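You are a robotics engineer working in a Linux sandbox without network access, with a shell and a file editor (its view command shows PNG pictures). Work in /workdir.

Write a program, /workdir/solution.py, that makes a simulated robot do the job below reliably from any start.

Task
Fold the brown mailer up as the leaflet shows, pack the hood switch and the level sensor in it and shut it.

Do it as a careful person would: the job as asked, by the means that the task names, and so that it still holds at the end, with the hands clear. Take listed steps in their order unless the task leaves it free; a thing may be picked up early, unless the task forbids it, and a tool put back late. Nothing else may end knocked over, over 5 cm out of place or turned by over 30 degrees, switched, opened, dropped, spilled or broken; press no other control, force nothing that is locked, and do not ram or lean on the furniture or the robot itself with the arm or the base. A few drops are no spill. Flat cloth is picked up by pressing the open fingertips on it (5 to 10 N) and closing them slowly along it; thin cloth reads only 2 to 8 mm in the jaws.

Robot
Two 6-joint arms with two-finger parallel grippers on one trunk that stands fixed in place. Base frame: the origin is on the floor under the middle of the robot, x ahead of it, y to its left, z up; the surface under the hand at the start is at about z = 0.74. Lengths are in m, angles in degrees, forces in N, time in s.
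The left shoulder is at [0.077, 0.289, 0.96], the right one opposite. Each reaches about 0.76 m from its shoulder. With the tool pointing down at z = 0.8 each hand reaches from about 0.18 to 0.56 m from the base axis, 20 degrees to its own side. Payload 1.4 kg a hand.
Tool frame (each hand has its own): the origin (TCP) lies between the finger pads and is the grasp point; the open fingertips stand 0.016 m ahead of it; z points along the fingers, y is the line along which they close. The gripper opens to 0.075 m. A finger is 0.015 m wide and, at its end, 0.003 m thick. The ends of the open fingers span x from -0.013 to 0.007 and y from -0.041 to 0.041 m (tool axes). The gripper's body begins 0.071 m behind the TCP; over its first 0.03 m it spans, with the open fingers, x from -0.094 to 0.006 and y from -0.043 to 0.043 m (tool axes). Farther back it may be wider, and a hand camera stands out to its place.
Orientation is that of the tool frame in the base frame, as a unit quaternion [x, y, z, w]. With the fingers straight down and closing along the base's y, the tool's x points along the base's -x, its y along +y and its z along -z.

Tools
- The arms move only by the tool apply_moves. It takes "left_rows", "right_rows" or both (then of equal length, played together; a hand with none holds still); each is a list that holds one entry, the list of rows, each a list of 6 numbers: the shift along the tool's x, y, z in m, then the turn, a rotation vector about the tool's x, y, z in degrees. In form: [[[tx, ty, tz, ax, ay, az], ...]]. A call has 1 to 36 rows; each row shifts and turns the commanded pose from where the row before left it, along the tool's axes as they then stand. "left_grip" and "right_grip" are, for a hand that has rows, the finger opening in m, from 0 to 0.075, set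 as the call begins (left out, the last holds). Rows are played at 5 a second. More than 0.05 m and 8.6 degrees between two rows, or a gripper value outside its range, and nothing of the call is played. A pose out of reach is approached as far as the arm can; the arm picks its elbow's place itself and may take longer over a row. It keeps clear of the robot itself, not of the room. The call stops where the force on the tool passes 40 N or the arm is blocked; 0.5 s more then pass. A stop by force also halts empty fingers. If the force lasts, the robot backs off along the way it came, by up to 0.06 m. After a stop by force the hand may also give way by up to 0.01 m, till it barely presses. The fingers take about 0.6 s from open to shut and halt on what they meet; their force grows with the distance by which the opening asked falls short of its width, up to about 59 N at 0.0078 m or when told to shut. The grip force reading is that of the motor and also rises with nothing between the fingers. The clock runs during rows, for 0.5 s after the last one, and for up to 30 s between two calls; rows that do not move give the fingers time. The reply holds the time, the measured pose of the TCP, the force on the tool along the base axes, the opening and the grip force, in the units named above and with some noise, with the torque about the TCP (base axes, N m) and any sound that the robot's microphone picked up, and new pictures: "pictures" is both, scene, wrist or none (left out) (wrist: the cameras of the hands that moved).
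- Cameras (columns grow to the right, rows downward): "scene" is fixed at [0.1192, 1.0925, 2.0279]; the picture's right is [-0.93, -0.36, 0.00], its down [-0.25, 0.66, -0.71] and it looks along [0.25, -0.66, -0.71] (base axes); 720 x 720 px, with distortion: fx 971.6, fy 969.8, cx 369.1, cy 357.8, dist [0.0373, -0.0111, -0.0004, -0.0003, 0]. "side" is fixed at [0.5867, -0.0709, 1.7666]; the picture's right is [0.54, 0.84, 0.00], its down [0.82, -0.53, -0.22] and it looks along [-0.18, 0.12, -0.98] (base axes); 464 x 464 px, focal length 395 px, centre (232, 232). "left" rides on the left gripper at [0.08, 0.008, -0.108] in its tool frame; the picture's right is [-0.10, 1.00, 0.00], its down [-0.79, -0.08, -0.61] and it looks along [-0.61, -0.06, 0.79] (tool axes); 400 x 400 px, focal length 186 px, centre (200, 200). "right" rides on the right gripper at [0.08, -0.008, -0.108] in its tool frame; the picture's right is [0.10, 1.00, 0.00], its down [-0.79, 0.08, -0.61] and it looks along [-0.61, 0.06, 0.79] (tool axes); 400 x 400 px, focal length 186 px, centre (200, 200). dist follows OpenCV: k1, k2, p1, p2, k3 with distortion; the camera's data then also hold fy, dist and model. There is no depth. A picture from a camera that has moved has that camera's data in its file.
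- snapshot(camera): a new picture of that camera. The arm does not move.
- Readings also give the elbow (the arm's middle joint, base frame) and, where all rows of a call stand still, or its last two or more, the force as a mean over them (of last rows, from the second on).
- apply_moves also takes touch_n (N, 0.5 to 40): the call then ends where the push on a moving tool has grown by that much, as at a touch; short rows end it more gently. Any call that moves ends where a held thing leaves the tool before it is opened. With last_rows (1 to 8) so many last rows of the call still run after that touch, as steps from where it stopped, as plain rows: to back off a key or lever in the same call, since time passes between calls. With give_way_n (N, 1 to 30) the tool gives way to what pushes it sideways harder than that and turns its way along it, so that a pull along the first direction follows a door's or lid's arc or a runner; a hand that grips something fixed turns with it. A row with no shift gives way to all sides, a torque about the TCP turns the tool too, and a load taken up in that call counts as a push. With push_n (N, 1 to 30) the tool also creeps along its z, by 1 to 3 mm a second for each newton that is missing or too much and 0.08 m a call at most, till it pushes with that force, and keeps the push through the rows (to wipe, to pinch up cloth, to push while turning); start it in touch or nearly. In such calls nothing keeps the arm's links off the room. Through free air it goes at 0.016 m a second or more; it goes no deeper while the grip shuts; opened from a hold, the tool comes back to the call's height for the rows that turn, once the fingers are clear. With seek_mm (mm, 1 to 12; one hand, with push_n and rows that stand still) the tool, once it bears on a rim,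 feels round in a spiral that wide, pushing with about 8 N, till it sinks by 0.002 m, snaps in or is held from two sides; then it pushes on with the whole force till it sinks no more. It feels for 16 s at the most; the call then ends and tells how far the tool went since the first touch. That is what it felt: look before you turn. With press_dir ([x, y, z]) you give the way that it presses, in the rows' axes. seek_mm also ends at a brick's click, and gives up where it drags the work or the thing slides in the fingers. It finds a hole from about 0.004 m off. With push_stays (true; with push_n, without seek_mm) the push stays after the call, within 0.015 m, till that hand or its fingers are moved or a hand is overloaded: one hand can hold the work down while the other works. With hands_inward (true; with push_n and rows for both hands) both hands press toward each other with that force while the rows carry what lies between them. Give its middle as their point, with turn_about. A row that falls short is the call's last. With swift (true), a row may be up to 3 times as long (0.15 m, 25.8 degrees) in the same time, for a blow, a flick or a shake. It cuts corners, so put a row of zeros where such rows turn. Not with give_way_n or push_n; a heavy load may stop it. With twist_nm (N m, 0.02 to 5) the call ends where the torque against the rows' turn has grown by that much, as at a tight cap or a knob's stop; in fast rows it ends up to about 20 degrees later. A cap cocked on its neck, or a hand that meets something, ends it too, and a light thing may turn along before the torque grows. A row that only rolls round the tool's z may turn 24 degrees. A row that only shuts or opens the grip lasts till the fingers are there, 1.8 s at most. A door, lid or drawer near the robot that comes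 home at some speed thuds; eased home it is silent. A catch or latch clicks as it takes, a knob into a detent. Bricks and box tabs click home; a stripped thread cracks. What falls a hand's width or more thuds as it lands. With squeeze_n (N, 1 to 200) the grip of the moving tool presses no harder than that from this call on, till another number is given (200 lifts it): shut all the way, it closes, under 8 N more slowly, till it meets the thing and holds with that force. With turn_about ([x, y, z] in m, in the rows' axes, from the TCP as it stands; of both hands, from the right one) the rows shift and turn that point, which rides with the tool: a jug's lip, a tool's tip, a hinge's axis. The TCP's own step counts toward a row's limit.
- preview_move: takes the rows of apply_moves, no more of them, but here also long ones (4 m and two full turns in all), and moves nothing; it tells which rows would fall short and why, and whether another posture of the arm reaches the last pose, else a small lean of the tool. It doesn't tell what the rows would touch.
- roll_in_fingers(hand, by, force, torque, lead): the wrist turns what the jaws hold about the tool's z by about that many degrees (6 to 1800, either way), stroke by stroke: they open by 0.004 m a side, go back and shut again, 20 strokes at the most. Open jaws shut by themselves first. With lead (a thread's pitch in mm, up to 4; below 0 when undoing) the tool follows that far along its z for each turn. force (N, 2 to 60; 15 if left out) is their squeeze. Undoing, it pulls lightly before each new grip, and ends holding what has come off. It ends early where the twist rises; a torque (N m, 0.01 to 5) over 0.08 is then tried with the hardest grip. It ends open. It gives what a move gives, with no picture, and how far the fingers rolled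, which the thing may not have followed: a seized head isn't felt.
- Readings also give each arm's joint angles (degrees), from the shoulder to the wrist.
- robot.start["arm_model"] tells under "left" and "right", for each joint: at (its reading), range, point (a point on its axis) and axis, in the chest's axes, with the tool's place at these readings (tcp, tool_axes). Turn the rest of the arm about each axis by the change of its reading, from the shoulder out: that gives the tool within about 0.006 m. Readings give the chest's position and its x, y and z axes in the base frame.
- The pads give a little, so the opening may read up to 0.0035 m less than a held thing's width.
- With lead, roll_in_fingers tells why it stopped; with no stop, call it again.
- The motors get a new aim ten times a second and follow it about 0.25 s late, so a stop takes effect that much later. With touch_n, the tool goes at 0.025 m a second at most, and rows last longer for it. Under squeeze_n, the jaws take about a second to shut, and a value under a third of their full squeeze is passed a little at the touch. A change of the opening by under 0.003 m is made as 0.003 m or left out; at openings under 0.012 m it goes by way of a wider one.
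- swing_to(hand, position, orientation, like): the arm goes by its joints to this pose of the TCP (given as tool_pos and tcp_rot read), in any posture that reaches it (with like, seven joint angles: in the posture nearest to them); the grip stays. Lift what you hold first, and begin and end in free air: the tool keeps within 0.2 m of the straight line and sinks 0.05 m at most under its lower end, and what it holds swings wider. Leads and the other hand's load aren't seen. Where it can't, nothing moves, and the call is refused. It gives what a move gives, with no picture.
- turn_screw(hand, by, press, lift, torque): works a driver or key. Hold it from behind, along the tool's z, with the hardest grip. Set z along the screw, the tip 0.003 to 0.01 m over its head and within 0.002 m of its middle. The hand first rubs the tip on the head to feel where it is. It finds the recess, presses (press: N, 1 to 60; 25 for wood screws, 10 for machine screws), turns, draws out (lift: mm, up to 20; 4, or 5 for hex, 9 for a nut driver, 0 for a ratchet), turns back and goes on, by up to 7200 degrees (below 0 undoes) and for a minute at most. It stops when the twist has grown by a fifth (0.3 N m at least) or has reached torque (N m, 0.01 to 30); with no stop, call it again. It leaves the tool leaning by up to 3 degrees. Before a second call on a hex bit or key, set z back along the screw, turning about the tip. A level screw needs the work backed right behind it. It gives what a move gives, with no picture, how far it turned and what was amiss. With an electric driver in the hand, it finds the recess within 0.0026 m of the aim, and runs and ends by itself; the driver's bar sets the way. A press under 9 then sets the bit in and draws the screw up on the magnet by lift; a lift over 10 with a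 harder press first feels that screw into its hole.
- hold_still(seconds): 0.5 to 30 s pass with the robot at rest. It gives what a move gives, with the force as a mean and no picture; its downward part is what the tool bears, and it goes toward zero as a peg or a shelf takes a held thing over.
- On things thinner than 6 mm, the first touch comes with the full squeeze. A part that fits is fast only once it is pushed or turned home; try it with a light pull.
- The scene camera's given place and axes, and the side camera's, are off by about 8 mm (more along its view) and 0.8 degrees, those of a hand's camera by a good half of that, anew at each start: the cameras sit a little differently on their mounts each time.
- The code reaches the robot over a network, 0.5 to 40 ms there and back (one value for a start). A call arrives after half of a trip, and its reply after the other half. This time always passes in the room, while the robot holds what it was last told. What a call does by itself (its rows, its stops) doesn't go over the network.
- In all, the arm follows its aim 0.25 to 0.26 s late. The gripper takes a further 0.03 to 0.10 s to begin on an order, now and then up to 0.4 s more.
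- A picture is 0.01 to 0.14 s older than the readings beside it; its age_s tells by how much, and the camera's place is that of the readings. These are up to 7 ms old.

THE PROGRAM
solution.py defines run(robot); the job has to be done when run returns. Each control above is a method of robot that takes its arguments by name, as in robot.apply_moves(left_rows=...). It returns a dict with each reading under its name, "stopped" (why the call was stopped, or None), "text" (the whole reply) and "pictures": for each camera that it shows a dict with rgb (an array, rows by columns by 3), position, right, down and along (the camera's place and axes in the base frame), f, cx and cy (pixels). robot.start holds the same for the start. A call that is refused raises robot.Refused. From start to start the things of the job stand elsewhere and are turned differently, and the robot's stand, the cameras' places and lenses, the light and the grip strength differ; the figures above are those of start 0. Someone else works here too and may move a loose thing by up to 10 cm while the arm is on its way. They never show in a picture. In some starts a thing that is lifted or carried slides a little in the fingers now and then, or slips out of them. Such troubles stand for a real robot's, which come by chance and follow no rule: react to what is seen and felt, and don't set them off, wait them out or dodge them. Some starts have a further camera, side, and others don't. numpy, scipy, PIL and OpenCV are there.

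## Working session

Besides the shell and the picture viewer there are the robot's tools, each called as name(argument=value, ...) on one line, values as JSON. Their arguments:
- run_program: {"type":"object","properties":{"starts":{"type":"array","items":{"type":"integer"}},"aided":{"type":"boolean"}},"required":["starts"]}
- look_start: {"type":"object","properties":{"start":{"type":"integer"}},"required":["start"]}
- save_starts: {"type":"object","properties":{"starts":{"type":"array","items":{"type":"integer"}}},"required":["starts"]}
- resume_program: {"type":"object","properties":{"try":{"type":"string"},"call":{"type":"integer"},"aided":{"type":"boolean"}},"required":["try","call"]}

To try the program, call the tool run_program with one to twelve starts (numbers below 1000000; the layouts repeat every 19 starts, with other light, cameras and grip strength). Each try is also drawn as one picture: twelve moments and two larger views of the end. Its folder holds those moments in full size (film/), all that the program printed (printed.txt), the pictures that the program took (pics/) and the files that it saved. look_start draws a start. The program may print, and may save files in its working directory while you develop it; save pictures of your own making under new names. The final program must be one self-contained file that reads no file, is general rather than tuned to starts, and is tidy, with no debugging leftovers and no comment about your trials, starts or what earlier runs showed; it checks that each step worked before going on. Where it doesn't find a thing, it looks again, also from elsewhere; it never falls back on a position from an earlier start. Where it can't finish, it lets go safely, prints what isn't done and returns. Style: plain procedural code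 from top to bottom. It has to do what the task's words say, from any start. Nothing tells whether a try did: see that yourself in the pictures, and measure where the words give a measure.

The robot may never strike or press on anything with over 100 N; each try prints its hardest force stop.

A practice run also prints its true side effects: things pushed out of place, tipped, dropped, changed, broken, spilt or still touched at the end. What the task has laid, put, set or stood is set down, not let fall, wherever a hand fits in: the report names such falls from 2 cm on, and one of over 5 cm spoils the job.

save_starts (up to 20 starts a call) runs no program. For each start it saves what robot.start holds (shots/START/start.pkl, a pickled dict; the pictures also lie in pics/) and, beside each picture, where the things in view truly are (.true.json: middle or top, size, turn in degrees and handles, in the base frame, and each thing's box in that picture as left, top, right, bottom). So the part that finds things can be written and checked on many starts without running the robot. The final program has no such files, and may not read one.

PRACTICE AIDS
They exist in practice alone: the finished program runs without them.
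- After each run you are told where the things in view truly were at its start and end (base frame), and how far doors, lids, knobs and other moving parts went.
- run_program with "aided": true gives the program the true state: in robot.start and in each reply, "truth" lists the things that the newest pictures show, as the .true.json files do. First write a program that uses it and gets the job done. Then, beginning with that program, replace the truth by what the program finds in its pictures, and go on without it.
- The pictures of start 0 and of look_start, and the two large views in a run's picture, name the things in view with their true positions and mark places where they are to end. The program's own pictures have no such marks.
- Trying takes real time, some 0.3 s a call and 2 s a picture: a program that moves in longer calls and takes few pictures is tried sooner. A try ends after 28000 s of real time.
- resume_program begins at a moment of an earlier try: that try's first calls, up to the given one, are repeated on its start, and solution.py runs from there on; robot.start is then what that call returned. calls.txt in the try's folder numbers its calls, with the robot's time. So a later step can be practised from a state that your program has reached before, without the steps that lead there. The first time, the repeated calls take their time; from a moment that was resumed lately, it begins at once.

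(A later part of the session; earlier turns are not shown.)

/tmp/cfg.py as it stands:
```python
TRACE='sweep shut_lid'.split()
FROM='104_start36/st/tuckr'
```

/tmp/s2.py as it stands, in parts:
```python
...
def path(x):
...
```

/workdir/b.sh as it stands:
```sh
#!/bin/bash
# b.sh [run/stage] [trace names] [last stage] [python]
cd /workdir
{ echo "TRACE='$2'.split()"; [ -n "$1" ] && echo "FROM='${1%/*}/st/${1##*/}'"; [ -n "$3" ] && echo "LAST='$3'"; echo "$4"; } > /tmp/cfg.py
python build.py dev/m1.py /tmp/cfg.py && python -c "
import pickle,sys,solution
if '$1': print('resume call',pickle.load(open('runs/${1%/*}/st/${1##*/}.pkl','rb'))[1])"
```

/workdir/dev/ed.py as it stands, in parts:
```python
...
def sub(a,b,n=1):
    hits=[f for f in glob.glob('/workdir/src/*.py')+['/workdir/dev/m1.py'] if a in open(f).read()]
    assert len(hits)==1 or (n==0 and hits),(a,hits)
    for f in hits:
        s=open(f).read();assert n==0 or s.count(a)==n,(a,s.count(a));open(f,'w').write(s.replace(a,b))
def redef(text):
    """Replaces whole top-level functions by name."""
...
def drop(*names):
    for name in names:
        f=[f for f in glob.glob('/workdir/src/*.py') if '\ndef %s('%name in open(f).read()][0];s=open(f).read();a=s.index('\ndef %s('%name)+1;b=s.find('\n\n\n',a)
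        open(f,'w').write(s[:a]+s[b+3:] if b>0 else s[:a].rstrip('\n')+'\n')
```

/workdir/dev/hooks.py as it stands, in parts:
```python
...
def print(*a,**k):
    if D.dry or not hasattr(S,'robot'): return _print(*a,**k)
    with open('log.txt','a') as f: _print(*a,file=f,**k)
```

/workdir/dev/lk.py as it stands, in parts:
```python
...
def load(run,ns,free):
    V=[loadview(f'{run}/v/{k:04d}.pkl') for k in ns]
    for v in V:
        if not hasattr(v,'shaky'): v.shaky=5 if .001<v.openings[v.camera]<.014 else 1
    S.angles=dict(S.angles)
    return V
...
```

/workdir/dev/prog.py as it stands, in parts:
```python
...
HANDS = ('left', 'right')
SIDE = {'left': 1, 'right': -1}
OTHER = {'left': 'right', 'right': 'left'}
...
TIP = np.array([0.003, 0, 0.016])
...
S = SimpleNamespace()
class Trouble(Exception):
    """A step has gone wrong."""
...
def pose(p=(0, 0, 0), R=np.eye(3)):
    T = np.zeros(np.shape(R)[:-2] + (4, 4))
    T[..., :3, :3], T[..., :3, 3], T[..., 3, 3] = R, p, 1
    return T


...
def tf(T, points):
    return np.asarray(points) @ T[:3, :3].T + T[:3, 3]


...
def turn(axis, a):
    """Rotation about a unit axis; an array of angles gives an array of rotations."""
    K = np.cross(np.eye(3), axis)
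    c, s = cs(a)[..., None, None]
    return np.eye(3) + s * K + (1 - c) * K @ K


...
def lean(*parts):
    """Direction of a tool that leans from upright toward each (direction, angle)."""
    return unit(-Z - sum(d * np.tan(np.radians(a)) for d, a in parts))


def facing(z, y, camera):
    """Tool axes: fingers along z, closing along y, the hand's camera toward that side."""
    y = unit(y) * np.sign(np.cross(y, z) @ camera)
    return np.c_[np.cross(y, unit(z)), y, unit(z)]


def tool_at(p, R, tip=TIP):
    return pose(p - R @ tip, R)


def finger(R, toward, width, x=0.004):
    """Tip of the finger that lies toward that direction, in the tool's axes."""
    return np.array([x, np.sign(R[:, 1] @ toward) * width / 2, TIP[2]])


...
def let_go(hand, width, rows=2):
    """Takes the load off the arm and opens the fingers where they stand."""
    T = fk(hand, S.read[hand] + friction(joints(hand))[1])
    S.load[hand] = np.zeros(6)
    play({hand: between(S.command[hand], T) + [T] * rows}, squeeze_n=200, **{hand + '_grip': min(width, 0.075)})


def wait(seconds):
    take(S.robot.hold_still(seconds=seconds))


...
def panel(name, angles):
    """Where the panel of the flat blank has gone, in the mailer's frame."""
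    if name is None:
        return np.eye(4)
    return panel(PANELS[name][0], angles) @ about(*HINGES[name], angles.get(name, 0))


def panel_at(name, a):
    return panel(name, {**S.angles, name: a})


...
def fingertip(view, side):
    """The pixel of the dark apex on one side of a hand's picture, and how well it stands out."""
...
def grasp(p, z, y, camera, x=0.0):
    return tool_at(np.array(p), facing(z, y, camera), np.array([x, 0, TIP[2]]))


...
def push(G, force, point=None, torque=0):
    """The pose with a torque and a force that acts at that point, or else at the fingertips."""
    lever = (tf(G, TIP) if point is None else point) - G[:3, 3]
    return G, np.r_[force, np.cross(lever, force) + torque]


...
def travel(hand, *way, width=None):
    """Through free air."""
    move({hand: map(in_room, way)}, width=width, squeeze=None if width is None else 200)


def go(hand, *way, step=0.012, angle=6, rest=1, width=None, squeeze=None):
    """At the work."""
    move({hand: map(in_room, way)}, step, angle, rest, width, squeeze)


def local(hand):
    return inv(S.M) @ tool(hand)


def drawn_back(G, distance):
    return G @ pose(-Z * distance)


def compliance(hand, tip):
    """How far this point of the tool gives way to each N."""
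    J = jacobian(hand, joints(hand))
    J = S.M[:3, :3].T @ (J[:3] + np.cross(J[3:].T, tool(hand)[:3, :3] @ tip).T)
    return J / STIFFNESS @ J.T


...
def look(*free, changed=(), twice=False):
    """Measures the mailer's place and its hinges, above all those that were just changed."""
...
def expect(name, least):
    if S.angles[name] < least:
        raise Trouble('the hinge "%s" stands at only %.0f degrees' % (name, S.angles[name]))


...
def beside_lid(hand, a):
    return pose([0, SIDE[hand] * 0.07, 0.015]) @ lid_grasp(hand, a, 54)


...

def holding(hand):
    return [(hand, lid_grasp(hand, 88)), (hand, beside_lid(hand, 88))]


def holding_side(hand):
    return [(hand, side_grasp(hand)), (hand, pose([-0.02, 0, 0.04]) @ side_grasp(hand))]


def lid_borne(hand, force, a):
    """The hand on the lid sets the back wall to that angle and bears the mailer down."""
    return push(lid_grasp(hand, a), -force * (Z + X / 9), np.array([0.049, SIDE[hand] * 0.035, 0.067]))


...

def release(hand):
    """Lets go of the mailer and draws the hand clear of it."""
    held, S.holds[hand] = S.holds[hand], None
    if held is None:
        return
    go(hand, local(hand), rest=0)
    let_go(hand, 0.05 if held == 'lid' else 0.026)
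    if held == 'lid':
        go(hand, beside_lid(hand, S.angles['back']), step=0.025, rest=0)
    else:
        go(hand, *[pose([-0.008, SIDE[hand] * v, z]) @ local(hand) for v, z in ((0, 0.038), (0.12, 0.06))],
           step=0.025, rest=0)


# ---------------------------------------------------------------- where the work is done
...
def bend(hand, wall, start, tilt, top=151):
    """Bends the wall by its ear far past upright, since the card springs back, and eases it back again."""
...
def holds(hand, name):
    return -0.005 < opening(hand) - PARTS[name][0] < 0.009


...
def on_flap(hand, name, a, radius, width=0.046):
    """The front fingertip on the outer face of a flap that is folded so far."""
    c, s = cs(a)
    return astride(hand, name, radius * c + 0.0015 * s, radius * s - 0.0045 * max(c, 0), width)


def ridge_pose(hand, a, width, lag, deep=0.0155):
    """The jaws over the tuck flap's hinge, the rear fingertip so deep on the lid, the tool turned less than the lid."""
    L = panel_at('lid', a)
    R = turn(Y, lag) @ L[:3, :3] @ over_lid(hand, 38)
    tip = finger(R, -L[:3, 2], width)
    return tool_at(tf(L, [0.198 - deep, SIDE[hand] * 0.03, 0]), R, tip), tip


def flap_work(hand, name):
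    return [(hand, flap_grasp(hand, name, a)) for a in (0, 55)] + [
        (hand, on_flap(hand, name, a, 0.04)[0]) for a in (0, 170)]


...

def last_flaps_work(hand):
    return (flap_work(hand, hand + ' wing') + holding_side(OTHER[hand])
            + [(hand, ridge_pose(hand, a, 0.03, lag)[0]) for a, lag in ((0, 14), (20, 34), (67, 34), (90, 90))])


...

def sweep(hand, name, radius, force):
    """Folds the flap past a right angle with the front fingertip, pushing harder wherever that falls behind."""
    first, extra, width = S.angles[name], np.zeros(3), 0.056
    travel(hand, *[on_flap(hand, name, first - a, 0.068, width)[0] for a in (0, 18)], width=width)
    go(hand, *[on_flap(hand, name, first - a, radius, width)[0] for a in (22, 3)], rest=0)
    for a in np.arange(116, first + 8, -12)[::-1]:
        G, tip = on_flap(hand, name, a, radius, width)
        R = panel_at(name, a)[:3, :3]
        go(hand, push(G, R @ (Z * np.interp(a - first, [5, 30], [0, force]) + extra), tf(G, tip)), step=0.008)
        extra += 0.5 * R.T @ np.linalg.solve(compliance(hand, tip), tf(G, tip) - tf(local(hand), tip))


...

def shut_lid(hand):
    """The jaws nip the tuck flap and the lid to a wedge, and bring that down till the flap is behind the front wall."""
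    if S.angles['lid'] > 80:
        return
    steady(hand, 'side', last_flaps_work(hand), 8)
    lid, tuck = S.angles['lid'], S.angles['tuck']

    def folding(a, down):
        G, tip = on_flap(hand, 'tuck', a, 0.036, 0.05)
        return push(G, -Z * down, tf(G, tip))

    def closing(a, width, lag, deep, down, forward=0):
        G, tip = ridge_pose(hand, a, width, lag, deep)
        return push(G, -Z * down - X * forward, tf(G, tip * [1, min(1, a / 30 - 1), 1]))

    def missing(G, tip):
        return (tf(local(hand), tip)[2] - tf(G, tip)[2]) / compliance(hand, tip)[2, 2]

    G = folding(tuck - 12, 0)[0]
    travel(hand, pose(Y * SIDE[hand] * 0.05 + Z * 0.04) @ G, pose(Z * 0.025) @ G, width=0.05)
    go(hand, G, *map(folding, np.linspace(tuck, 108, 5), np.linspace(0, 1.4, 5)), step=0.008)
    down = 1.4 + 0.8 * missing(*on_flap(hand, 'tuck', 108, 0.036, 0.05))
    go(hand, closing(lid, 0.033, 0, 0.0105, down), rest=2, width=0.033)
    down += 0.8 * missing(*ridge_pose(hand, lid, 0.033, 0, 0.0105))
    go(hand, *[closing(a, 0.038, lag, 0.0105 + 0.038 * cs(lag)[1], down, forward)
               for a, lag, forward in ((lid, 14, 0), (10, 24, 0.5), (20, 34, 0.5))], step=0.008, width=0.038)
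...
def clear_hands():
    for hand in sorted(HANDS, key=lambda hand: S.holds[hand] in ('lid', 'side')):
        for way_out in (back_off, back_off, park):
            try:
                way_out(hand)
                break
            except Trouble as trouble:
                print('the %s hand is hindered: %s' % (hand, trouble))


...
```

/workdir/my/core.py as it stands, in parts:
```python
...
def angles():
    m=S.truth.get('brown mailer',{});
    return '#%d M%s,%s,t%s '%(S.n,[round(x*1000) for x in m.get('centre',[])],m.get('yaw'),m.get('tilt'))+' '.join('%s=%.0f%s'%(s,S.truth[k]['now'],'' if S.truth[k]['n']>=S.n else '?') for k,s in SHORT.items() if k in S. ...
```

```bash
cd /workdir && python dev/mv.py 106_start36 shut_lid | head -24; cat dev/mv.py; ls runs/106_start36 runs/106_start36/v | head -30; cat build.py; sed -n 1,200p dev/dev*.py | head -120
```

```text
#566 r steady [-1, -3, -1] [0, 0, 0, 0, 1, 0] w9.2/26 -8
#572 l shut_lid [-4, -4, -3] [1, 0, 0, 0, 0, 0] w49.6/0 0
#574 l shut_lid [-2, 0, 3] [0, 0, -1, 1, 0, 0] w49.6/0 -1
#576 l shut_lid [-2, 0, 2] [0, 0, 0, 1, 0, 0] w32.8/0 -2
#578 l shut_lid [5, 0, 9] [0, -1, -1, 0, 0, 0] w38.4/2 -2
#582 r release [1, 0, 0] [0, 0, 0, 0, 0, 0] w9.2/27 0
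#586 r release [2, -5, 0] [-1, 0, 0, 0, 0, 1] w26.0/0 0
#588 l shut_lid [3, 0, 9] [0, -1, -1, 1, 0, 0] w33.6/2 -2
#590 l shut_lid [0, -2, 7] [0, -1, 0, 1, 0, 0] w33.6/3 -2
#592 l shut_lid [-6, -4, -1] [0, 0, 0, 1, -1, 0] w33.6/3 -2
#594 l shut_lid [0, -6, 6] [0, -1, -1, 0, -1, 0] w33.6/3 -2
#596 l shut_lid [4, -9, 13] [0, -1, -1, -1, 0, 0] w34.0/3 -2
#598 l shut_lid [-2, 5, -5] [0, 0, 0, 1, 0, 1] w50.0/1 -4
#600 l shut_lid [0, 6, -3] [0, 0, 0, 1, 0, 0] w50.0/0 -4
#602 l shut_lid [5, 3, 4] [0, -1, -1, 1, 1, 0] w49.6/0 -4
#604 l shut_lid [4, 3, 3] [0, 0, 0, 0, 1, 0] w49.6/0 -8
#606 l shut_lid [3, 4, 1] [0, 0, 0, 0, 1, 0] w50.0/1 -12
#609 l shut_lid [2, 0, 1] [0, 0, 0, 0, -1, 0] w49.6/0 0
#612 l look [0, -1, 1] [0, 0, 0, 0, 0, 1] w74.8/0 0
#612 r look [0, 0, 0] [0, 0, 0, 0, 0, 0] w74.8/0 0
import sys,pickle,numpy as np
for m in pickle.load(open(f'/workdir/runs/{sys.argv[1]}/moves.pkl','rb')):
    if set(m['who'])&set(sys.argv[2:]): print('#%d'%m['n'],m['h'][0],m['who'][1],(m['e']*1000).round().astype(int).tolist(),np.degrees(m['q']-m['want']).round().astype(int).tolist(),'w%.1f/%.0f'%(m['w']*1000,m['gf']),round(m['load'][2]))
runs/106_start36:
calls.txt
film
film.png
log.txt
looks.pkl
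moves.pkl
pics
printed.txt
solution.py
st
v

runs/106_start36/v:
0374.pkl
0375.pkl
0382.pkl
0383.pkl
0392.pkl
0393.pkl
0395.pkl
0397.pkl
0399.pkl
0401.pkl
0403.pkl
0405.pkl
0407.pkl
0409.pkl
0411.pkl
0414.pkl
"""python build.py            -> final solution.py
   python build.py dev/x.py   -> solution.py with dev hooks and that main"""
import sys,glob
parts=[open(f).read().rstrip('\n') for f in sorted(glob.glob('/workdir/src/[0-9]*.py'))]
final='\n\n\n'.join(parts)+'\n'
open('/workdir/dev/prog.py','w').write(final)
if len(sys.argv)>1 and sys.argv[1]=='lib': sys.exit()
extra=''.join('\n\n'+open(f).read() for f in (['/workdir/dev/hooks.py']+sys.argv[1:] if len(sys.argv)>1 else []))
open('/workdir/solution.py','w').write(final+extra)sed: can't read dev/dev*.py: No such file or directory
```

```bash
cd /workdir && for r in 104_start65 104_start40 104_start57 104_start60 104_start61 100_start39 100_start43; do echo == $r; grep -E "tuck=|lid=" runs/$r/log.txt | sed -E 's/^(#[0-9]+ [0-9]+s).*\](.*)/\1\2/' | awk '{s=$1" "$2; for(i=3;i<=NF;i++) if($i ~ /^(tuck|lid|lw|rw)=/) s=s" "$i; print s}' | tail -9 | tr '\n' '|'; echo; done; cat dev/hooks.py
```

```text
== 104_start65
#280 489s tuck=-1/-6|#284 496s tuck=-1/-6|#290 506s tuck=-1/-6|#298 521s tuck=-1/-6 rw=-2/-6|#329 568s tuck=25/27|#342 586s tuck=63/61|#447 732s lid=52/53 tuck=57/91|#482 777s tuck=69/70|#502 804s tuck=72/72|
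== 104_start40
#241 414s lid=-5/-2|#282 477s lid=-3/-3|#336 572s tuck=0/-5|#342 583s tuck=0/-6|#363 611s tuck=26/24|#376 630s lid=-3/-5 tuck=62/58|#381 637s lid=0/1|#409 673s tuck=62/66 lw=89/87|#482 779s lid=91/87 tuck=88/88 lw=89/85|
== 104_start57
#341 566s tuck=25/21|#354 586s lid=-1/-10 tuck=60/60|#359 594s lid=-1/-11 tuck=60/69|#364 604s lid=-1/-9 tuck=60/68 lw=-7/-1|#374 616s lid=-1/-8 tuck=60/67 lw=25/126|#387 635s lid=12/-4 tuck=60/64 lw=-4/3|#392 643s lid=12/-4 tuck=60/70 lw=-4/1|#406 661s lid=0/1|#557 865s lid=92/96 tuck=88/90 lw=89/85|
== 104_start60
#310 542s tuck=0/-5|#316 554s tuck=0/-5|#325 568s tuck=0/-5|#329 575s tuck=0/-5|#335 584s tuck=0/-6|#346 598s tuck=0/-4|#356 612s tuck=25/22|#369 631s tuck=63/62|#524 840s lid=92/92 tuck=88/89 rw=89/85|
== 104_start61
#294 507s lid=-1/-1 tuck=-0/-4|#312 537s tuck=-0/-5|#316 542s tuck=-0/-4 rw=-0/-4|#322 553s tuck=-0/-5 rw=-0/-4|#325 557s tuck=-0/-6|#343 580s tuck=25/24|#356 599s tuck=63/62|#412 670s tuck=63/67 rw=24/24|#461 741s lid=88/85 tuck=91/88 lw=89/82|
== 100_start39
#232 412s lid=6/6|#244 426s lid=1/1 lw=-10/-10|#276 479s lid=-4/-1|#282 486s lid=-1/-1 lw=-10/-10|#369 632s tuck=-0/-4|#377 643s lid=2/3|#387 656s tuck=25/27 rw=-1/4|#398 671s tuck=62/49 rw=-1/3|#521 840s lid=92/86 tuck=88/85|
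== 100_start43
#318 543s lid=-1/-1|#328 558s lid=-4/-2|#353 596s lid=-1/-1 rw=-5/-6|#388 653s lid=-5/-0|#400 678s lid=-1/-0|#450 756s tuck=25/25|#461 771s lid=-3/-7 tuck=62/63 lw=-1/4|#466 777s lid=0/-4 lw=-1/6 rw=-5/1|#567 918s lid=92/86 tuck=88/87 rw=89/102|
# ================================================================ development hooks
import pickle,os,time
D=SimpleNamespace(n=0,truth={},views=0,log=[],dry=False)
TRUE={'front':'front wall','back':'back wall','lid':'lid','tuck':'tuck flap'}
CENTRE={'base':(0,0),'front':(-76.3,0),'back':(76.7,0),'lid':(151.4,0),'tuck':(222.8,0)}
for _h,_s in SIDE.items():
    TRUE.update({_h+' front ear':_h+' front ear',_h+' back ear':_h+' back ear',_h+' wing':_h+' lid wing',_h+' outer':_h+' outer wall',_h+' top':_h+' wall top',_h+' inner':_h+' inner wall'})
    CENTRE.update({_h+' front ear':(-75,106.1*_s),_h+' back ear':(75,106.1*_s),_h+' outer':(0,116*_s),_h+' top':(0,146.8*_s),_h+' inner':(0,176.8*_s),_h+' wing':(151.8,96.6*_s)})
def learn(r):
    if 'truth' in r and r['truth']: D.truth.update({t['name'].replace('brown mailer ',''):dict(t,n=D.n) for t in r['truth']})
class Proxy:
    def __init__(s,robot): s._r=robot;s.start=robot.start;s.Refused=robot.Refused;learn(robot.start)
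    def __getattr__(s,k):
        f=getattr(s._r,k)
        def call(**kw):
            try: r=f(**kw)
            finally: D.n+=1
            learn(r)
            if r.get('stopped') and 'left the tool' not in r['stopped']: print('#%d STOP'%D.n,r['stopped'][:110])
            if 'out of reach' in r['text']: print('#%d SHORT'%D.n,[l[:260] for l in r['text'].split('\n') if 'out of reach' in l],r['left_joint angles'],r['right_joint angles'])
            return r
        return call
def short(k): return ''.join(w[0] for w in k.split()) if ' ' in k else {'front':'F','back':'B'}.get(k,k)
def truth_state(truth=None):
    truth=truth or D.truth;n=max(t['n'] for k,t in truth.items() if k in TRUE.values());A={k:truth[v]['now'] for k,v in TRUE.items() if v in truth};P=[];Q=[]
    A['base']=truth['brown mailer'].get('tilt',0) if truth.get('brown mailer',{}).get('n')==n else 0
    for k,v in dict(TRUE,base='brown mailer').items():
        if v in truth and truth[v]['n']==n: P.append(tf(panel(k,A),np.r_[CENTRE[k],1.4]/1000)[:2]);Q.append(truth[v]['centre'][:2])
    P=np.array(P);Q=np.array(Q);p=P-P.mean(0);q=Q-Q.mean(0)
    a=np.degrees(np.arctan2((p[:,0]*q[:,1]-p[:,1]*q[:,0]).sum(),(p*q).sum()))
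    return on_table(*(Q.mean(0)-turn(Z,a)[:2,:2]@P.mean(0)),a),A
_snap=snap
def snap(camera):
    v=_snap(camera)
    if not D.dry:
        os.makedirs('v',exist_ok=True);v.n=D.n
        d=dict(vars(v),truth=dict(D.truth),S={k:getattr(S,k,None) for k in('offset','mount','stand','seat','errors','M','angles','brown')});d['rgb']=cv2.imencode('.png',v.rgb)[1]
        pickle.dump(d,open('v/%04d.pkl'%D.n,'wb'))
    return v
def checkpoint(name):
    if D.dry: return
    os.makedirs('st',exist_ok=True);d={k:v for k,v in vars(S).items() if k!='robot'};d['reply']={k:v for k,v in S.reply.items() if k not in('pictures','truth')}
    pickle.dump((d,D.n,D.truth),open('st/%s.pkl'%name,'wb'))
def restore(robot,f):
    d,D.n,D.truth=pickle.load(open('/workdir/runs/'+f,'rb'));vars(S).update(d);S.robot=Proxy(robot)
_print=print
def print(*a,**k):
    if D.dry or not hasattr(S,'robot'): return _print(*a,**k)
    with open('log.txt','a') as f: _print(*a,file=f,**k)
```

```bash
cd /workdir && cp -r src /tmp/src_before_lid && cat dev/ed.py && PYTHONPATH=dev python - <<'E'
from ed import *
drop('ridge_pose')
sub('def flap_work(hand, name):','''def on_top(hand, name, u, forward, width, **angles):
    """The rear fingertip on the lid or the front one on the tuck flap; that tip, and the way in which it pushes."""
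    R = turn(Y, -forward) @ facing(lean((Y * SIDE[hand], 38)), X, Y * SIDE[hand])
    tip = finger(R, X if name == 'lid' else -X, width, 0.006)
    P = panel(name, {**S.angles, **angles})
    return tool_at(tf(P, [u, -SIDE[hand] * 0.012, 0]), R, tip), tip, P[:3, 2]


def on_lid(hand, a):
    return on_top(hand, 'lid', 0.18, 0, 0.075, lid=a)


def on_tuck(hand, lid, tuck, forward=21):
    return on_top(hand, 'tuck', 0.235, forward, 0.05, lid=lid, tuck=tuck)


def flap_work(hand, name):''')
redef('''def last_flaps_work(hand):
    return (flap_work(hand, hand + ' wing') + holding_side(OTHER[hand]) + [(OTHER[hand], edge_grasp(OTHER[hand]))]
            + [(hand, on_lid(hand, -10)[0]), (hand, on_tuck(hand, 63, 110)[0])])
''')
redef('''def sweep(hand, name, radius, force):
    """Folds the flap past a right angle with the front fingertip."""
    first, width = S.angles[name], 0.056
    travel(hand, *[on_flap(hand, name, first - a, 0.068, width)[0] for a in (0, 18)], width=width)
    go(hand, *[on_flap(hand, name, first - a, radius, width)[0] for a in (22, 3)], rest=0)
    bend(hand, [(*on_flap(hand, name, a, radius, width), panel_at(name, a)[:3, 2], force * min(1, (a - first) / 30))
                for a in np.arange(114, first + 8, -12)[::-1]])
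''')
sub('def sweep(hand','''def bend(hand, stations):
    """Takes a fingertip through (pose, tip, way of its push, force), pushing harder wherever it falls behind."""
    extra = 0
    for G, tip, way, force in stations:
        go(hand, push(G, way * (force + extra), tf(G, tip)), step=0.008)
        extra += 0.6 * way @ (tf(G, tip) - tf(local(hand), tip)) / (way @ compliance(hand, tip) @ way)


def sweep(hand''')
redef('''def shut_lid(hand):
    if S.angles['lid'] > 80:
        return
    for holder in HANDS:
        release(holder)
    look(*HANDS)
    hold_edge(OTHER[hand])
    if S.angles['lid'] < 28:
        crease_lid(hand)
    look(hand, changed=['lid'])
    lead_in(hand)
    press_home(hand)
    release(OTHER[hand])
    S.angles.update(lid=90, tuck=90)
    wait(4)
    look(*HANDS, changed=['lid'])
    expect('lid', 80)
''')
sub('def shut_lid(hand','''def crease_lid(hand):
    """Bends the lid down once with the tuck flap outside, so that a light touch moves it afterwards."""
    first = S.angles['lid']
    G = on_lid(hand, first - 10)[0]
    travel(hand, pose(Y * SIDE[hand] * 0.1 + Z * 0.08) @ G, pose(Z * 0.06) @ G, width=0.075)
    go(hand, G, step=0.02, rest=0)
    bend(hand, [(*on_lid(hand, a), 2) for a in np.linspace(first, 74, 6)[1:]])
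    go(hand, *[on_lid(hand, a)[0] for a in (60, 45)], pose(Z * 0.06) @ on_lid(hand, 45)[0], step=0.02, rest=0)
    S.angles['lid'] = 40


def lead_in(hand):
    """The front fingertip folds the tuck flap under the lid and leads its edge down behind the front wall."""
    first, offset = S.angles['lid'], np.zeros(3)
    G = on_tuck(hand, first, 30)[0]
    travel(hand, pose(Y * SIDE[hand] * 0.1 + Z * 0.04) @ G, pose(Z * 0.015) @ G, width=0.05)
    go(hand, G, on_tuck(hand, first, 55)[0], rest=0)
    for lid, tuck, forward in ((first, 70, 21), (first / 2 + 21, 85, 21), (43, 98, 21), (46, 106, 21), (50, 110, 21),
                               (54, 111, 21), (58, 111, 21), (63, 111, 18), (63, 110, 6)):
        G, tip, way = on_tuck(hand, lid, tuck, forward)
        force = way * 0.035 * (tuck - 58) - Z * (0.015 * (lid - first) + 0.1 * (21 - forward))
        go(hand, push(pose(offset) @ G, force, tf(G, tip)), step=0.006, rest=2)
        offset += 0.6 * (tf(G, tip) - tf(local(hand), tip)) * (X + Z)


def press_home(hand):
    """The rear fingertip takes the lid over and presses it shut."""
    for a, forward, force in ((74, 2, 3), (82, -4, 5), (90, -10, 6), (90, -10, 14)):
        G, tip, way = on_top(hand, 'lid', 0.15, forward, 0.066, lid=a)
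        go(hand, push(G, way * force, tf(G, tip)), step=0.005, rest=2, width=0.066)
    wait(5)
    go(hand, G, pose(Z * 0.01) @ G, pose(Z * 0.06) @ G)


def shut_lid(hand''')
sub('def holding(hand):','''def edge_grasp(hand):
    """Nearly shut jaws astride the side wall's outer edge, the inner fingertip on its top and clear of the wing."""
    z = lean((Y * SIDE[hand], 40))
    return grasp([0, SIDE[hand] * 0.0855, 0.055], z, np.cross(z, X), -X, TIP[0])


def holding(hand):''')
sub('def release(hand):','''def hold_edge(hand):
    G = edge_grasp(hand)
    travel(hand, drawn_back(G, 0.09), drawn_back(G, 0.04), width=0.009)
    S.holds[hand] = 'edge'
    go(hand, drawn_back(G, 0.008))
    go(hand, G, *[push(G, -force * (Z + Y * SIDE[hand] / 10)) for force in (3, 18)], step=0.004)
    if abs(tf(local(hand), TIP) - tf(G, TIP))[2] > 0.006:
        raise Trouble('the %s hand has missed the top of the side wall' % hand)


def release(hand):''')
sub('''    go(hand, local(hand), rest=0)
    let_go(hand, 0.05 if held == 'lid' else 0.026)
    if held == 'lid':
        go(hand, beside_lid(hand, S.angles['back']), step=0.025, rest=0)
    else:
''','''    go(hand, local(hand), rest=0)
    if held == 'edge':
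        go(hand, drawn_back(local(hand), 0.06), step=0.02, rest=0)
    elif held == 'lid':
        let_go(hand, 0.05)
        go(hand, beside_lid(hand, S.angles['back']), step=0.025, rest=0)
    else:
        let_go(hand, 0.026)
''')
sub("S.holds[hand] in ('lid', 'side')):","S.holds[hand] in ('lid', 'side', 'edge')):")
E
./b.sh 106_start36/lidl "sweep shut_lid"; python - <<'E'
import pickle,sys
sys.path.insert(0,'/workdir')
d=pickle.load(open('/workdir/runs/106_start36/st/lidl.pkl','rb'))[0];print({k:round(float(v),1) for k,v in d['angles'].items()},d['fixed'])
E
cat dev/dry.py
```

```text
import glob
def sub(a,b,n=1):
    hits=[f for f in glob.glob('/workdir/src/*.py')+['/workdir/dev/m1.py'] if a in open(f).read()]
    assert len(hits)==1 or (n==0 and hits),(a,hits)
    for f in hits:
        s=open(f).read();assert n==0 or s.count(a)==n,(a,s.count(a));open(f,'w').write(s.replace(a,b))
def redef(text):
    """Replaces whole top-level functions by name."""
    import re
    for part in re.split(r'\n\n\n(?=def )',text.strip('\n')):
        name=re.match(r'def (\w+)',part).group(1);hits=[f for f in glob.glob('/workdir/src/*.py') if '\ndef %s('%name in open(f).read()]
        if hits:
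            f=hits[0];s=open(f).read();a=s.index('\ndef %s('%name)+1;b=s.find('\n\n\n',a);s=s[:a]+part+(s[b:] if b>0 else '\n');at=a+len(part)
        else: s=s[:at]+'\n\n\n'+part+s[at:];at+=3+len(part)
        open(f,'w').write(s)
def drop(*names):
    for name in names:
        f=[f for f in glob.glob('/workdir/src/*.py') if '\ndef %s('%name in open(f).read()][0];s=open(f).read();a=s.index('\ndef %s('%name)+1;b=s.find('\n\n\n',a)
        open(f,'w').write(s[:a]+s[b+3:] if b>0 else s[:a].rstrip('\n')+'\n')
resume call 564
{'base': 0.3, 'front': 89.8, 'back': 90.3, 'lid': -0.5, 'tuck': 58.5, 'left front ear': 89.6, 'left back ear': 89.5, 'left wing': 90.8, 'left outer': 89.2, 'left top': 90.2, 'left inner': 89.8, 'right front ear': 88.5, 'right back ear': 89.4, 'right wing': 91.5, 'right outer': 88.6, 'right top': 90.2, 'right inner': 89.2} {'left back ear', 'right front ear', 'right inner', 'right top', 'left top', 'back', 'left outer', 'right outer', 'right back ear', 'left front ear', 'base', 'left inner', 'front'}
"""A fake robot: goes where it is told."""
import sys;sys.path[:0]=['/workdir','/workdir/my']
import numpy as np,cam
from scipy.spatial.transform import Rotation
class Fake:
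    class Refused(Exception): pass
    def __init__(s,P,n):
        s.P=P;s.start=dict(cam.start(n));s.start['truth']=list(cam.truth(n).values());s.T={h:P.read_pose(s.start,h) for h in P.HANDS};s.w={h:.075 for h in P.HANDS};s.t=0;s.log=[];s.q={h:P.ik(h,s.T[h]) for h in P.HANDS}
    def reply(s):
        r=dict(s.start,stopped=None,text='',time_s=s.t,heard='click');r['text']='';r.pop('truth')
        for h in s.T:
            T=s.P.fk(h,s.q[h]);r[h+'_tool_pos']=T[:3,3];r[h+'_tcp_rot']=Rotation.from_matrix(T[:3,:3]).as_quat();r[h+'_gripper_width']=s.w[h]
        return r
    def apply_moves(s,**k):
        P=s.P;n=max(len(k[h+'_rows'][0]) for h in s.T if h+'_rows' in k);assert n<=36;import inspect;f=sys._getframe(1)
        while f.f_code.co_name in('call','play','move','go','travel','grip','let_go','<lambda>'): f=f.f_back
        who=f.f_code.co_name
        for i in range(n):
            for h in s.T:
                if h+'_rows' not in k: continue
                r=np.array(k[h+'_rows'][0][i]);assert np.linalg.norm(r[:3])<=.05 and np.linalg.norm(r[3:])<=8.6
                s.T[h]=s.T[h]@P.pose(r[:3],P.from_vector(np.radians(r[3:])));s.w[h]=k.get(h+'_grip',s.w[h]);assert 0<=s.w[h]<=.075
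                w,m=P.friction(s.q[h]);a=P.ik(h,s.T[h])-m-P.jacobian(h,s.q[h]).T@P.S.load[h]/P.STIFFNESS;s.q[h]=np.clip(s.q[h],a-w,a+w)
            s.log.append((dict(s.T),dict(s.w),P.D.stage+':'+who))
        s.t+=n/5+.5;return s.reply()
    def hold_still(s,seconds): s.t+=seconds;return s.reply()
    def snapshot(s,camera): return s.reply()
if __name__=='__main__':
    import solution as P
    from design import hands_clear,shelf
    P.D.dry=True;P.pinch=lambda h,w,rows=2:P.grip(h,0,rows);P.holds=lambda *a:True;P.opening=lambda h:.008 if sys._getframe(1).f_code.co_name=="hold_side" else P.S.reply[h+"_gripper_width"];P.rake=lambda h,p:[S.__setitem__((slice(0,3),3),p+P.unit(P.homeward(h,p))*.08) for S in P.S.part.values() if (S[:3,3]==p).all()];P.calibrate=lambda *a:1;P.develop=lambda v:v
    P.spot_part=lambda name,v:(1,P.S.part[name]);P.pixels=lambda v,p:p;P.sample=lambda im,p:im(p);_s=P.snap;P.snap=lambda c:P.SimpleNamespace(camera=c,hue=lambda p:1.*(abs(p[...,1]-.03)>.02+.05*bool(len(P.S.packed))),light=lambda p:p[...,0],clear=lambda p:p[...,0]*0+1)
    for n in map(int,sys.argv[1:]):
        print('start',n);P.D.start=n;f=Fake(P,n);P.run(f);R={}
        for T,w,st in f.log[::2]:
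            W=[-.044,0,-.2];a,b=T['left'],T['right']
            R.setdefault(st,[]).append([min(P.spare(P.ik(h,T[h])) for h in T),min(shelf(T[h],w[h]) for h in T)*1000,min(hands_clear(a,w['left'],b,w['right']),hands_clear(b,w['right'],a,w['left'])),np.linalg.norm(P.tf(a,W)-P.tf(b,W))*1000,min(P.leaflet_room(P.tf(T[h],np.vstack(P.hand_blocks(w[h])))).min() for h in T)*1000])
        print('%.0fs'%f.t,*['%s%s'%(k,np.min(v,0).astype(int).tolist()) for k,v in R.items() if (np.min(v,0)<[3,6,35,185,5]).any()])
```

```bash
cd /workdir && ./b.sh "" "" && time python dev/dry.py 36 22 25 && ./b.sh 104_start36/tuckr "sweep shut_lid" "" "
def insist_once(step,*what,hinges=()):
    try: return step(*what)
    except Trouble as t: print('FAIL',t);raise Enough
_insist=insist_once"
```

```text
start 36Traceback (most recent call last):
  File "/workdir/dev/dry.py", line 34, in <module>
    print('start',n);P.D.start=n;f=Fake(P,n);P.run(f);R={}
                                   ~~~~^^^^^
  File "/workdir/dev/dry.py", line 8, in __init__
    s.P=P;s.start=dict(cam.start(n));s.start['truth']=list(cam.truth(n).values());s.T={h:P.read_pose(s.start,h) for h in P.HANDS};s.w={h:.075 for h in P.HANDS};s.t=0;s.log=[];s.q={h:P.ik(h,s.T[h]) for h in P.HANDS}
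                       ~~~~~~~~~^^^
  File "/workdir/my/cam.py", line 14, in start
    def start(s): return pickle.load(open(f'/workdir/shots/{s}/start.pkl','rb'))
                                     ~~~~^^^^^^^^^^^^^^^^^^^^^^^^^^^^^^^^^^^^^^
FileNotFoundError: [Errno 2] No such file or directory: '/workdir/shots/36/start.pkl'

real	0m0.408s
user	0m0.576s
sys	0m0.011s
```

```bash
cd /workdir && ls shots | tr '\n' ' '; ls /tmp/S*.pkl | tr '\n' ' '; time python dev/dry.py 17 3 6; cat >> dev/m1.py <<'E'
def insist_once(step,*what,hinges=()):
    try: return step(*what)
    except Trouble as t: print('FAIL',t);raise Enough
E
./b.sh 104_start36/tuckr "sweep shut_lid" "" "_insist=insist_once"
```

```text
0 1 10 11 12 13 14 15 16 17 18 2 3 4 5 6 7 8 9 /tmp/S19.pkl /tmp/S20.pkl /tmp/S21.pkl /tmp/S22.pkl /tmp/S23.pkl /tmp/S24.pkl /tmp/S25.pkl /tmp/S26.pkl /tmp/S27.pkl /tmp/S28.pkl /tmp/S29.pkl /tmp/S30.pkl /tmp/S31.pkl /tmp/S32.pkl /tmp/S33.pkl /tmp/S34.pkl /tmp/S35.pkl /tmp/S36.pkl /tmp/S37.pkl start 17
resume call 372Traceback (most recent call last):
  File "/workdir/dev/dry.py", line 34, in <module>
    print('start',n);P.D.start=n;f=Fake(P,n);P.run(f);R={}
                                             ~~~~~^^^
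  File "/workdir/solution.py", line 2091, in run
    try: _run(robot)
         ~~~~^^^^^^^
  File "/workdir/solution.py", line 1969, in run
    fold_mailer()
    ~~~~~~~~~~~^^
  File "/workdir/solution.py", line 1948, in fold_mailer
    insist(raise_back, first, hinges=['back', first + ' back ear'])
    ~~~~~~^^^^^^^^^^^^^^^^^^^^^^^^^^^^^^^^^^^^^^^^^^^^^^^^^^^^^^^^^
  File "/workdir/solution.py", line 2082, in insist
    S.kept[name]=_insist(step,*what,hinges=hinges)
                 ~~~~~~~^^^^^^^^^^^^^^^^^^^^^^^^^^
  File "/workdir/solution.py", line 1936, in insist
    return step(*what)
  File "/workdir/solution.py", line 1349, in raise_back
    bend(hand, 'back', start, 0)
    ~~~~^^^^^^^^^^^^^^^^^^^^^^^^
TypeError: bend() takes 2 positional arguments but 4 were given

real	0m2.661s
user	0m2.627s
sys	0m0.231s
```

```bash
cd /workdir && sed -i 's/\bbend(hand, /stroke(hand, /' src/75_lid.py && sed -i 's/^                for a in np.arange(114/                  for a in np.arange(114/' src/75_lid.py && cat >> build.py <<'E'
import re,collections
twice=[k for k,n in collections.Counter(re.findall(r'^def (\w+)',final,re.M)).items() if n>1]
assert not twice,twice
E
./b.sh "" "" && time python dev/dry.py 17 3 6; ./b.sh 104_start36/tuckr "sweep shut_lid" "" "_insist=insist_once"
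```

```text
start 17
trying again, since the left hand has missed the top of the side wall
resume call 372Traceback (most recent call last):
  File "/workdir/solution.py", line 1936, in insist
    return step(*what)
  File "/workdir/solution.py", line 1887, in shut_lid
    hold_edge(OTHER[hand])
    ~~~~~~~~~^^^^^^^^^^^^^
  File "/workdir/solution.py", line 1080, in hold_edge
    raise Trouble('the %s hand has missed the top of the side wall' % hand)
solution.Trouble: the left hand has missed the top of the side wall

During handling of the above exception, another exception occurred:

Traceback (most recent call last):
  File "/workdir/dev/dry.py", line 34, in <module>
    print('start',n);P.D.start=n;f=Fake(P,n);P.run(f);R={}
                                             ~~~~~^^^
  File "/workdir/solution.py", line 2091, in run
    try: _run(robot)
         ~~~~^^^^^^^
  File "/workdir/solution.py", line 1975, in run
    shut_mailer()
    ~~~~~~~~~~~^^
  File "/workdir/solution.py", line 1961, in shut_mailer
    insist(shut_lid, OTHER[first], hinges=['lid', 'tuck'])
    ~~~~~~^^^^^^^^^^^^^^^^^^^^^^^^^^^^^^^^^^^^^^^^^^^^^^^^
  File "/workdir/solution.py", line 2082, in insist
    S.kept[name]=_insist(step,*what,hinges=hinges)
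                 ~~~~~~~^^^^^^^^^^^^^^^^^^^^^^^^^^
  File "/workdir/solution.py", line 1941, in insist
    clear_hands()
    ~~~~~~~~~~~^^
  File "/workdir/solution.py", line 1923, in clear_hands
    way_out(hand)
    ~~~~~~~^^^^^^
  File "/workdir/solution.py", line 1916, in back_off
    restate(hand)
    ~~~~~~~^^^^^^
  File "/workdir/solution.py", line 348, in restate
    take(S.robot.swing_to(hand=hand, position=T[:3, 3].tolist(), like=list(S.reply[hand + '_joint angles']),
         ^^^^^^^^^^^^^^^^
  File "/workdir/solution.py", line 1995, in __getattr__
    f=getattr(s._r,k)
AttributeError: 'Fake' object has no attribute 'swing_to'

real	0m9.143s
user	0m8.712s
sys	0m0.552s
```

```bash
cd /workdir && sed -i 's/^    def snapshot(s,camera): return s.reply()/&\n    def swing_to(s,**k): return s.reply()/' dev/dry.py && ./b.sh "" "" "" "
_he=hold_edge
def hold_edge(h):
    try: _he(h)
    finally: print(spot_of(S.M).round(3),((tf(local(h),TIP)-tf(edge_grasp(h),TIP))*1000).round(),np.degrees(joints(h)).round(),np.degrees(S.lag[h]).round(1))
" && time python dev/dry.py 17 3 6 | cut -c1-400
```

```text
start 17
[  0.392   0.028 -14.011] [  1. -11.   9.] [12. 49. 84. 49. 46. -1.] [ 0.9  6.2  3.  -6.6 12.9 -4. ]
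trying again, since the left hand has missed the top of the side wall
[  0.392   0.028 -14.011] [  1. -11.   9.] [12. 49. 84. 49. 46. -1.] [ 0.9  6.2  3.  -6.6 12.9 -4. ]
trying again, since the left hand has missed the top of the side wall
[  0.392   0.028 -14.011] [  1. -11.   9.] [12. 49. 84. 49. 46. -1.] [ 0.9  6.2  3.  -6.6 12.9 -4. ]
trying again, since the left hand has missed the top of the side wall
[  0.392   0.028 -14.011] [  1. -11.   9.] [12. 49. 84. 49. 46. -1.] [ 0.9  6.2  3.  -6.6 12.9 -4. ]
trying again, since the left hand has missed the top of the side wall
[  0.392   0.028 -14.011] [  1. -11.   9.] [12. 49. 84. 49. 46. -1.] [ 0.9  6.2  3.  -6.6 12.9 -4. ]
Not done: shutting the mailer, since the left hand has missed the top of the side wall.
720s asideh:park[2, 103, 172, 329, 219] out:drag[28, 37, 29, 225, 136] earsl:push_ear[17, 22, 96, 447, -4] wingr:views_of[26, 3, 102, 341, 141] wingr:steady[26, 3, 146, 469, 132] wingr:crack[24, 3, 101, 278, 141] wingr:sweep[19, 3, 137, 422, 141] wingr:stroke[26, 3, 93, 405, 141] wingr:fold_wing[26, 3, 88, 393, 141] lidr:hold_edge[17, 83, 152, 503, 1] lidr:back_off[26, 83, 199, 507, 1]
start 3
[ 0.392 -0.028 14.167] [ 1. 11.  9.] [12. 49. 84. 49. 46. -1.] [ 0.9  6.2  3.  -6.6 12.9 -4. ]
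trying again, since the right hand has missed the top of the side wall
[ 0.392 -0.028 14.167] [ 1. 11.  9.] [12. 49. 84. 49. 46. -1.] [ 0.9  6.2  3.  -6.6 12.9 -4. ]
trying again, since the right hand has missed the top of the side wall
[ 0.392 -0.028 14.167] [ 1. 11.  9.] [12. 49. 84. 49. 46. -1.] [ 0.9  6.2  3.  -6.6 12.9 -4. ]
trying again, since the right hand has missed the top of the side wall
[ 0.392 -0.028 14.167] [ 1. 11.  9.] [12. 49. 84. 49. 46. -1.] [ 0.9  6.2  3.  -6.6 12.9 -4. ]
trying again, since the right hand has missed the top of the side wall
[ 0.392 -0.028 14.167] [ 1. 11.  9.] [12. 49. 84. 49. 46. -1.] [ 0.9  6.2  3.  -6.6 12.9 -4. ]
Not done: shutting the mailer, since the right hand has missed the top of the side wall.
708s out:drag[13, 44, 30, 222, 193] packl:put_in[19, 73, 34, 229, 253] wingl:views_of[26, 2, 103, 341, 241] wingl:steady[26, 2, 145, 469, 310] wingl:crack[24, 2, 101, 278, 286] wingl:sweep[19, 2, 132, 422, 262] wingl:stroke[26, 2, 93, 405, 276] wingl:fold_wing[26, 2, 88, 393, 281]
start 6
[ 0.392 -0.028 14.167] [ 1. 11.  9.] [12. 49. 84. 49. 46. -1.] [ 0.9  6.2  3.  -6.6 12.9 -4. ]
trying again, since the right hand has missed the top of the side wall
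[ 0.392 -0.028 14.167] [ 1. 11.  9.] [12. 49. 84. 49. 46. -1.] [ 0.9  6.2  3.  -6.6 12.9 -4. ]
trying again, since the right hand has missed the top of the side wall
[ 0.392 -0.028 14.167] [ 1. 11.  9.] [12. 49. 84. 49. 46. -1.] [ 0.9  6.2  3.  -6.6 12.9 -4. ]
trying again, since the right hand has missed the top of the side wall
[ 0.392 -0.028 14.167] [ 1. 11.  9.] [12. 49. 84. 49. 46. -1.] [ 0.9  6.2  3.  -6.6 12.9 -4. ]
trying again, since the right hand has missed the top of the side wall
[ 0.392 -0.028 14.167] [ 1. 11.  9.] [12. 49. 84. 49. 46. -1.] [ 0.9  6.2  3.  -6.6 12.9 -4. ]
Not done: shutting the mailer, since the right hand has missed the top of the side wall.
707s out:drag[5, 69, 28, 221, 179] packl:put_in[19, 76, 28, 226, 250] wingl:views_of[26, 3, 103, 341, 200] wingl:steady[26, 3, 145, 468, 280] wingl:crack[24, 3, 101, 278, 268] wingl:sweep[19, 3, 132, 422, 225] wingl:stroke[26, 3, 93, 405, 253] wingl:fold_wing[26, 3, 88, 393, 256]
real	0m36.230s
user	0m34.450s
sys	0m1.788s
```

```bash
cd /workdir && python - <<'E'
s=open('dev/dry.py').read()
s=s.replace("    for n in map(int,sys.argv[1:]):","""    _he=P.hold_edge
    def he(h):
        try: _he(h)
        except P.Trouble: pass
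    P.hold_edge=he
    for n in map(int,sys.argv[1:]):""")
open('dev/dry.py','w').write(s)
E
PYTHONPATH=dev python - <<'E'
from ed import *
redef('''def last_flaps_work(hand):
    return (flap_work(hand, hand + ' wing') + holding_side(OTHER[hand]) + holding_edge(OTHER[hand])
            + [(hand, on_lid(hand, -10)[0]), (hand, on_tuck(hand, 63, 110)[0])])
''')
sub('def lid_borne(','''def holding_edge(hand):
    return [(hand, drawn_back(edge_grasp(hand), distance)) for distance in (0, 0.06)]


def lid_borne(''')
sub('drawn_back(G, 0.09), drawn_back(G, 0.04), width=0.009','drawn_back(G, 0.07), drawn_back(G, 0.04), width=0.009')
E
./b.sh 104_start36/tuckr "sweep shut_lid" "" "_insist=insist_once"
```

```text
resume call 372
```

resume_program(try="104_start36", call=372, aided=true)

```text
start 36: the program ran to its end; ended at 676 s after 45 calls; force stops 0; side effects: returns box lid is still touched; returns box left dust is still touched; picture: runs/107_start36/film.png
truly, at the start (base frame, m): brown mailer middle [0.246, 0.059, 0.741], turned -80.0 degrees; hood switch middle [0.269, 0.34, 0.748], turned -92.0 degrees; brown mailer inside top [0.25, 0.059, 0.743], turned -80.0 degrees; level sensor middle [0.395, -0.221, 0.748], turned -101.0 degrees; brown mailer right back ear middle [0.338, -0.033, 0.741], turned to 0.0 degrees (shut 90.0, open 0.0); brown mailer right wall top middle [0.271, -0.086, 0.741], turned to -0.0 degrees (shut 90.0, open 0.0); brown mailer right inner wall middle [0.277, -0.116, 0.741], turned to -0.0 degrees (shut 90.0, open 0.0); brown mailer right outer wall middle [0.266, -0.056, 0.741], turned to -0.0 degrees (shut 90.0, open 0.0); brown mailer right lid wing middle [0.412, -0.011, 0.741], turned to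 0.0 degrees (shut 90.0, open 0.0); brown mailer right front ear middle [0.19, -0.059, 0.741], turned to -0.0 degrees (shut 90.0, open 0.0); brown mailer back wall middle [0.322, 0.072, 0.741], turned to -0.0 degrees (shut 90.0, open 0.0); brown mailer left back ear middle [0.302, 0.176, 0.741], turned to 0.0 degrees (shut 90.0, open 0.0); brown mailer left lid wing middle [0.379, 0.18, 0.741], turned to 0.0 degrees (shut 90.0, open 0.0); brown mailer lid middle [0.395, 0.085, 0.741], turned to -0.0 degrees (shut 90.0, open 0.0); brown mailer left wall top middle [0.221, 0.203, 0.741], turned to -0.0 degrees (shut 90.0, open 0.0); brown mailer left inner wall middle [0.216, 0.233, 0.741], turned to -0.0 degrees (shut 90.0, open 0.0)
truly, at the end (base frame, m): brown mailer middle [0.405, -0.007, 0.742], turned -94.0 degrees; hood switch middle [0.395, 0.028, 0.751], turned 178.0 degrees; level sensor middle [0.388, -0.035, 0.752], turned -33.0 degrees; brown mailer left lid wing middle [0.46, 0.086, 0.844], turned to -1.1 degrees (shut 90.0, open 0.0); brown mailer left wall top middle [0.411, 0.078, 0.797], turned to 87.6 degrees (shut 90.0, open 0.0); brown mailer left inner wall middle [0.411, 0.074, 0.77], turned to 91.6 degrees (shut 90.0, open 0.0); brown mailer left outer wall middle [0.411, 0.081, 0.769], turned to 89.5 degrees (shut 90.0, open 0.0); brown mailer lid middle [0.454, -0.01, 0.844], turned to -0.6 degrees (shut 90.0, open 0.0); brown mailer back wall middle [0.454, -0.01, 0.769], turned to 90.6 degrees (shut 90.0, open 0.0); brown mailer tuck flap middle [0.437, -0.009, 0.908], turned to 44.3 degrees (shut 90.0, open 0.0); brown mailer right lid wing middle [0.448, -0.107, 0.844], turned to -1.2 degrees (shut 90.0, open 0.0); brown mailer front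 wall middle [0.356, -0.004, 0.769], turned to 89.4 degrees (shut 90.0, open 0.0); brown mailer right wall top middle [0.4, -0.092, 0.796], turned to 90.7 degrees (shut 90.0, open 0.0); brown mailer right outer wall middle [0.399, -0.095, 0.769], turned to 89.5 degrees (shut 90.0, open 0.0); brown mailer right inner wall middle [0.4, -0.088, 0.77], turned to 88.6 degrees (shut 90.0, open 0.0); mailer leaflet middle [0.658, 0.161, 0.873], turned -81.0 degrees
truly, parts that move: brown mailer right back ear turns from 90 (shut) to 0 (open) degrees: 0 at the start, 0 to 89.4 on the way, 89.4 at the end; brown mailer right wall top turns from 90 (shut) to 0 (open) degrees: -0 at the start, -0 to 90.7 on the way, 90.7 at the end; brown mailer right inner wall turns from 90 (shut) to 0 (open) degrees: -0 at the start, -0 to 88.6 on the way, 88.6 at the end; brown mailer right outer wall turns from 90 (shut) to 0 (open) degrees: -0 at the start, -0 to 89.5 on the way, 89.5 at the end; brown mailer right lid wing turns from 90 (shut) to 0 (open) degrees: 0 at the start, -1.2 to 0 on the way, -1.2 at the end; brown mailer right front ear turns from 90 (shut) to 0 (open) degrees: -0 at the start, -0 to 89.4 on the way, 89.4 at the end; brown mailer back wall turns from 90 (shut) to 0 (open) degrees: -0 at the start, -0 to 91 on the way, 90.6 at the end; brown mailer left back ear turns from 90 (shut) to 0 (open) degrees: 0 at the start, 0 to 89.4 on the way, 89.4 at the end
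FAIL the hinge "tuck" stands at only 46 degrees
```

```bash
cd /workdir; cut -c1-200 runs/107_start36/log.txt
```

```text
-- tuckr 372
#375 632s  0.81 [402 66 4] e[-1 1 0.0] tuck=-1/-11 lw=-3/-7 lt=88/90 rw=-1/-6
#383 642s  0.77 [411 -0 -3] e[-1 -1 0.5] tuck=-1/-7
#393 655s tuck 0.83 [405 -7 -4] e[-0 -0 0.3] tuck=26/28
  #395 r [96 -24 212] [40 -24 212] L38 w56.0/0 F -12 -4 -6 
  #397 r [95 -28 177] [39 -28 177] L37 w56.0/0 F 13 3 2  tuck=27
  #399 r [91 -29 175] [35 -29 174] L38 w55.6/0 F 13 3 2  tuck=37
  #401 r [86 -29 172] [31 -29 171] L38 w55.6/0 F 14 1 5  tuck=47
  #403 r [84 -29 170] [28 -29 168] L39 w55.6/0 F 9 1 5  tuck=54
  #405 r [79 -29 163] [23 -30 161] L38 w55.6/0 F 12 3 6  tuck=73
  #407 r [79 -29 156] [23 -29 154] L39 w55.6/0 F 9 1 7  tuck=89
  #409 r [55 -32 119] [-1 -32 122] L36 w56.0/0 F -1 -1 2  tuck=107
  #411 r [55 -33 120] [-1 -33 124] L36 w56.0/1 F -2 0 -3  tuck=95
#417 676s tuck 0.81 [405 -7 -4] e[-1 -0 0.4] tuck=44/46
FAIL the hinge "tuck" stands at only 46 degrees
```

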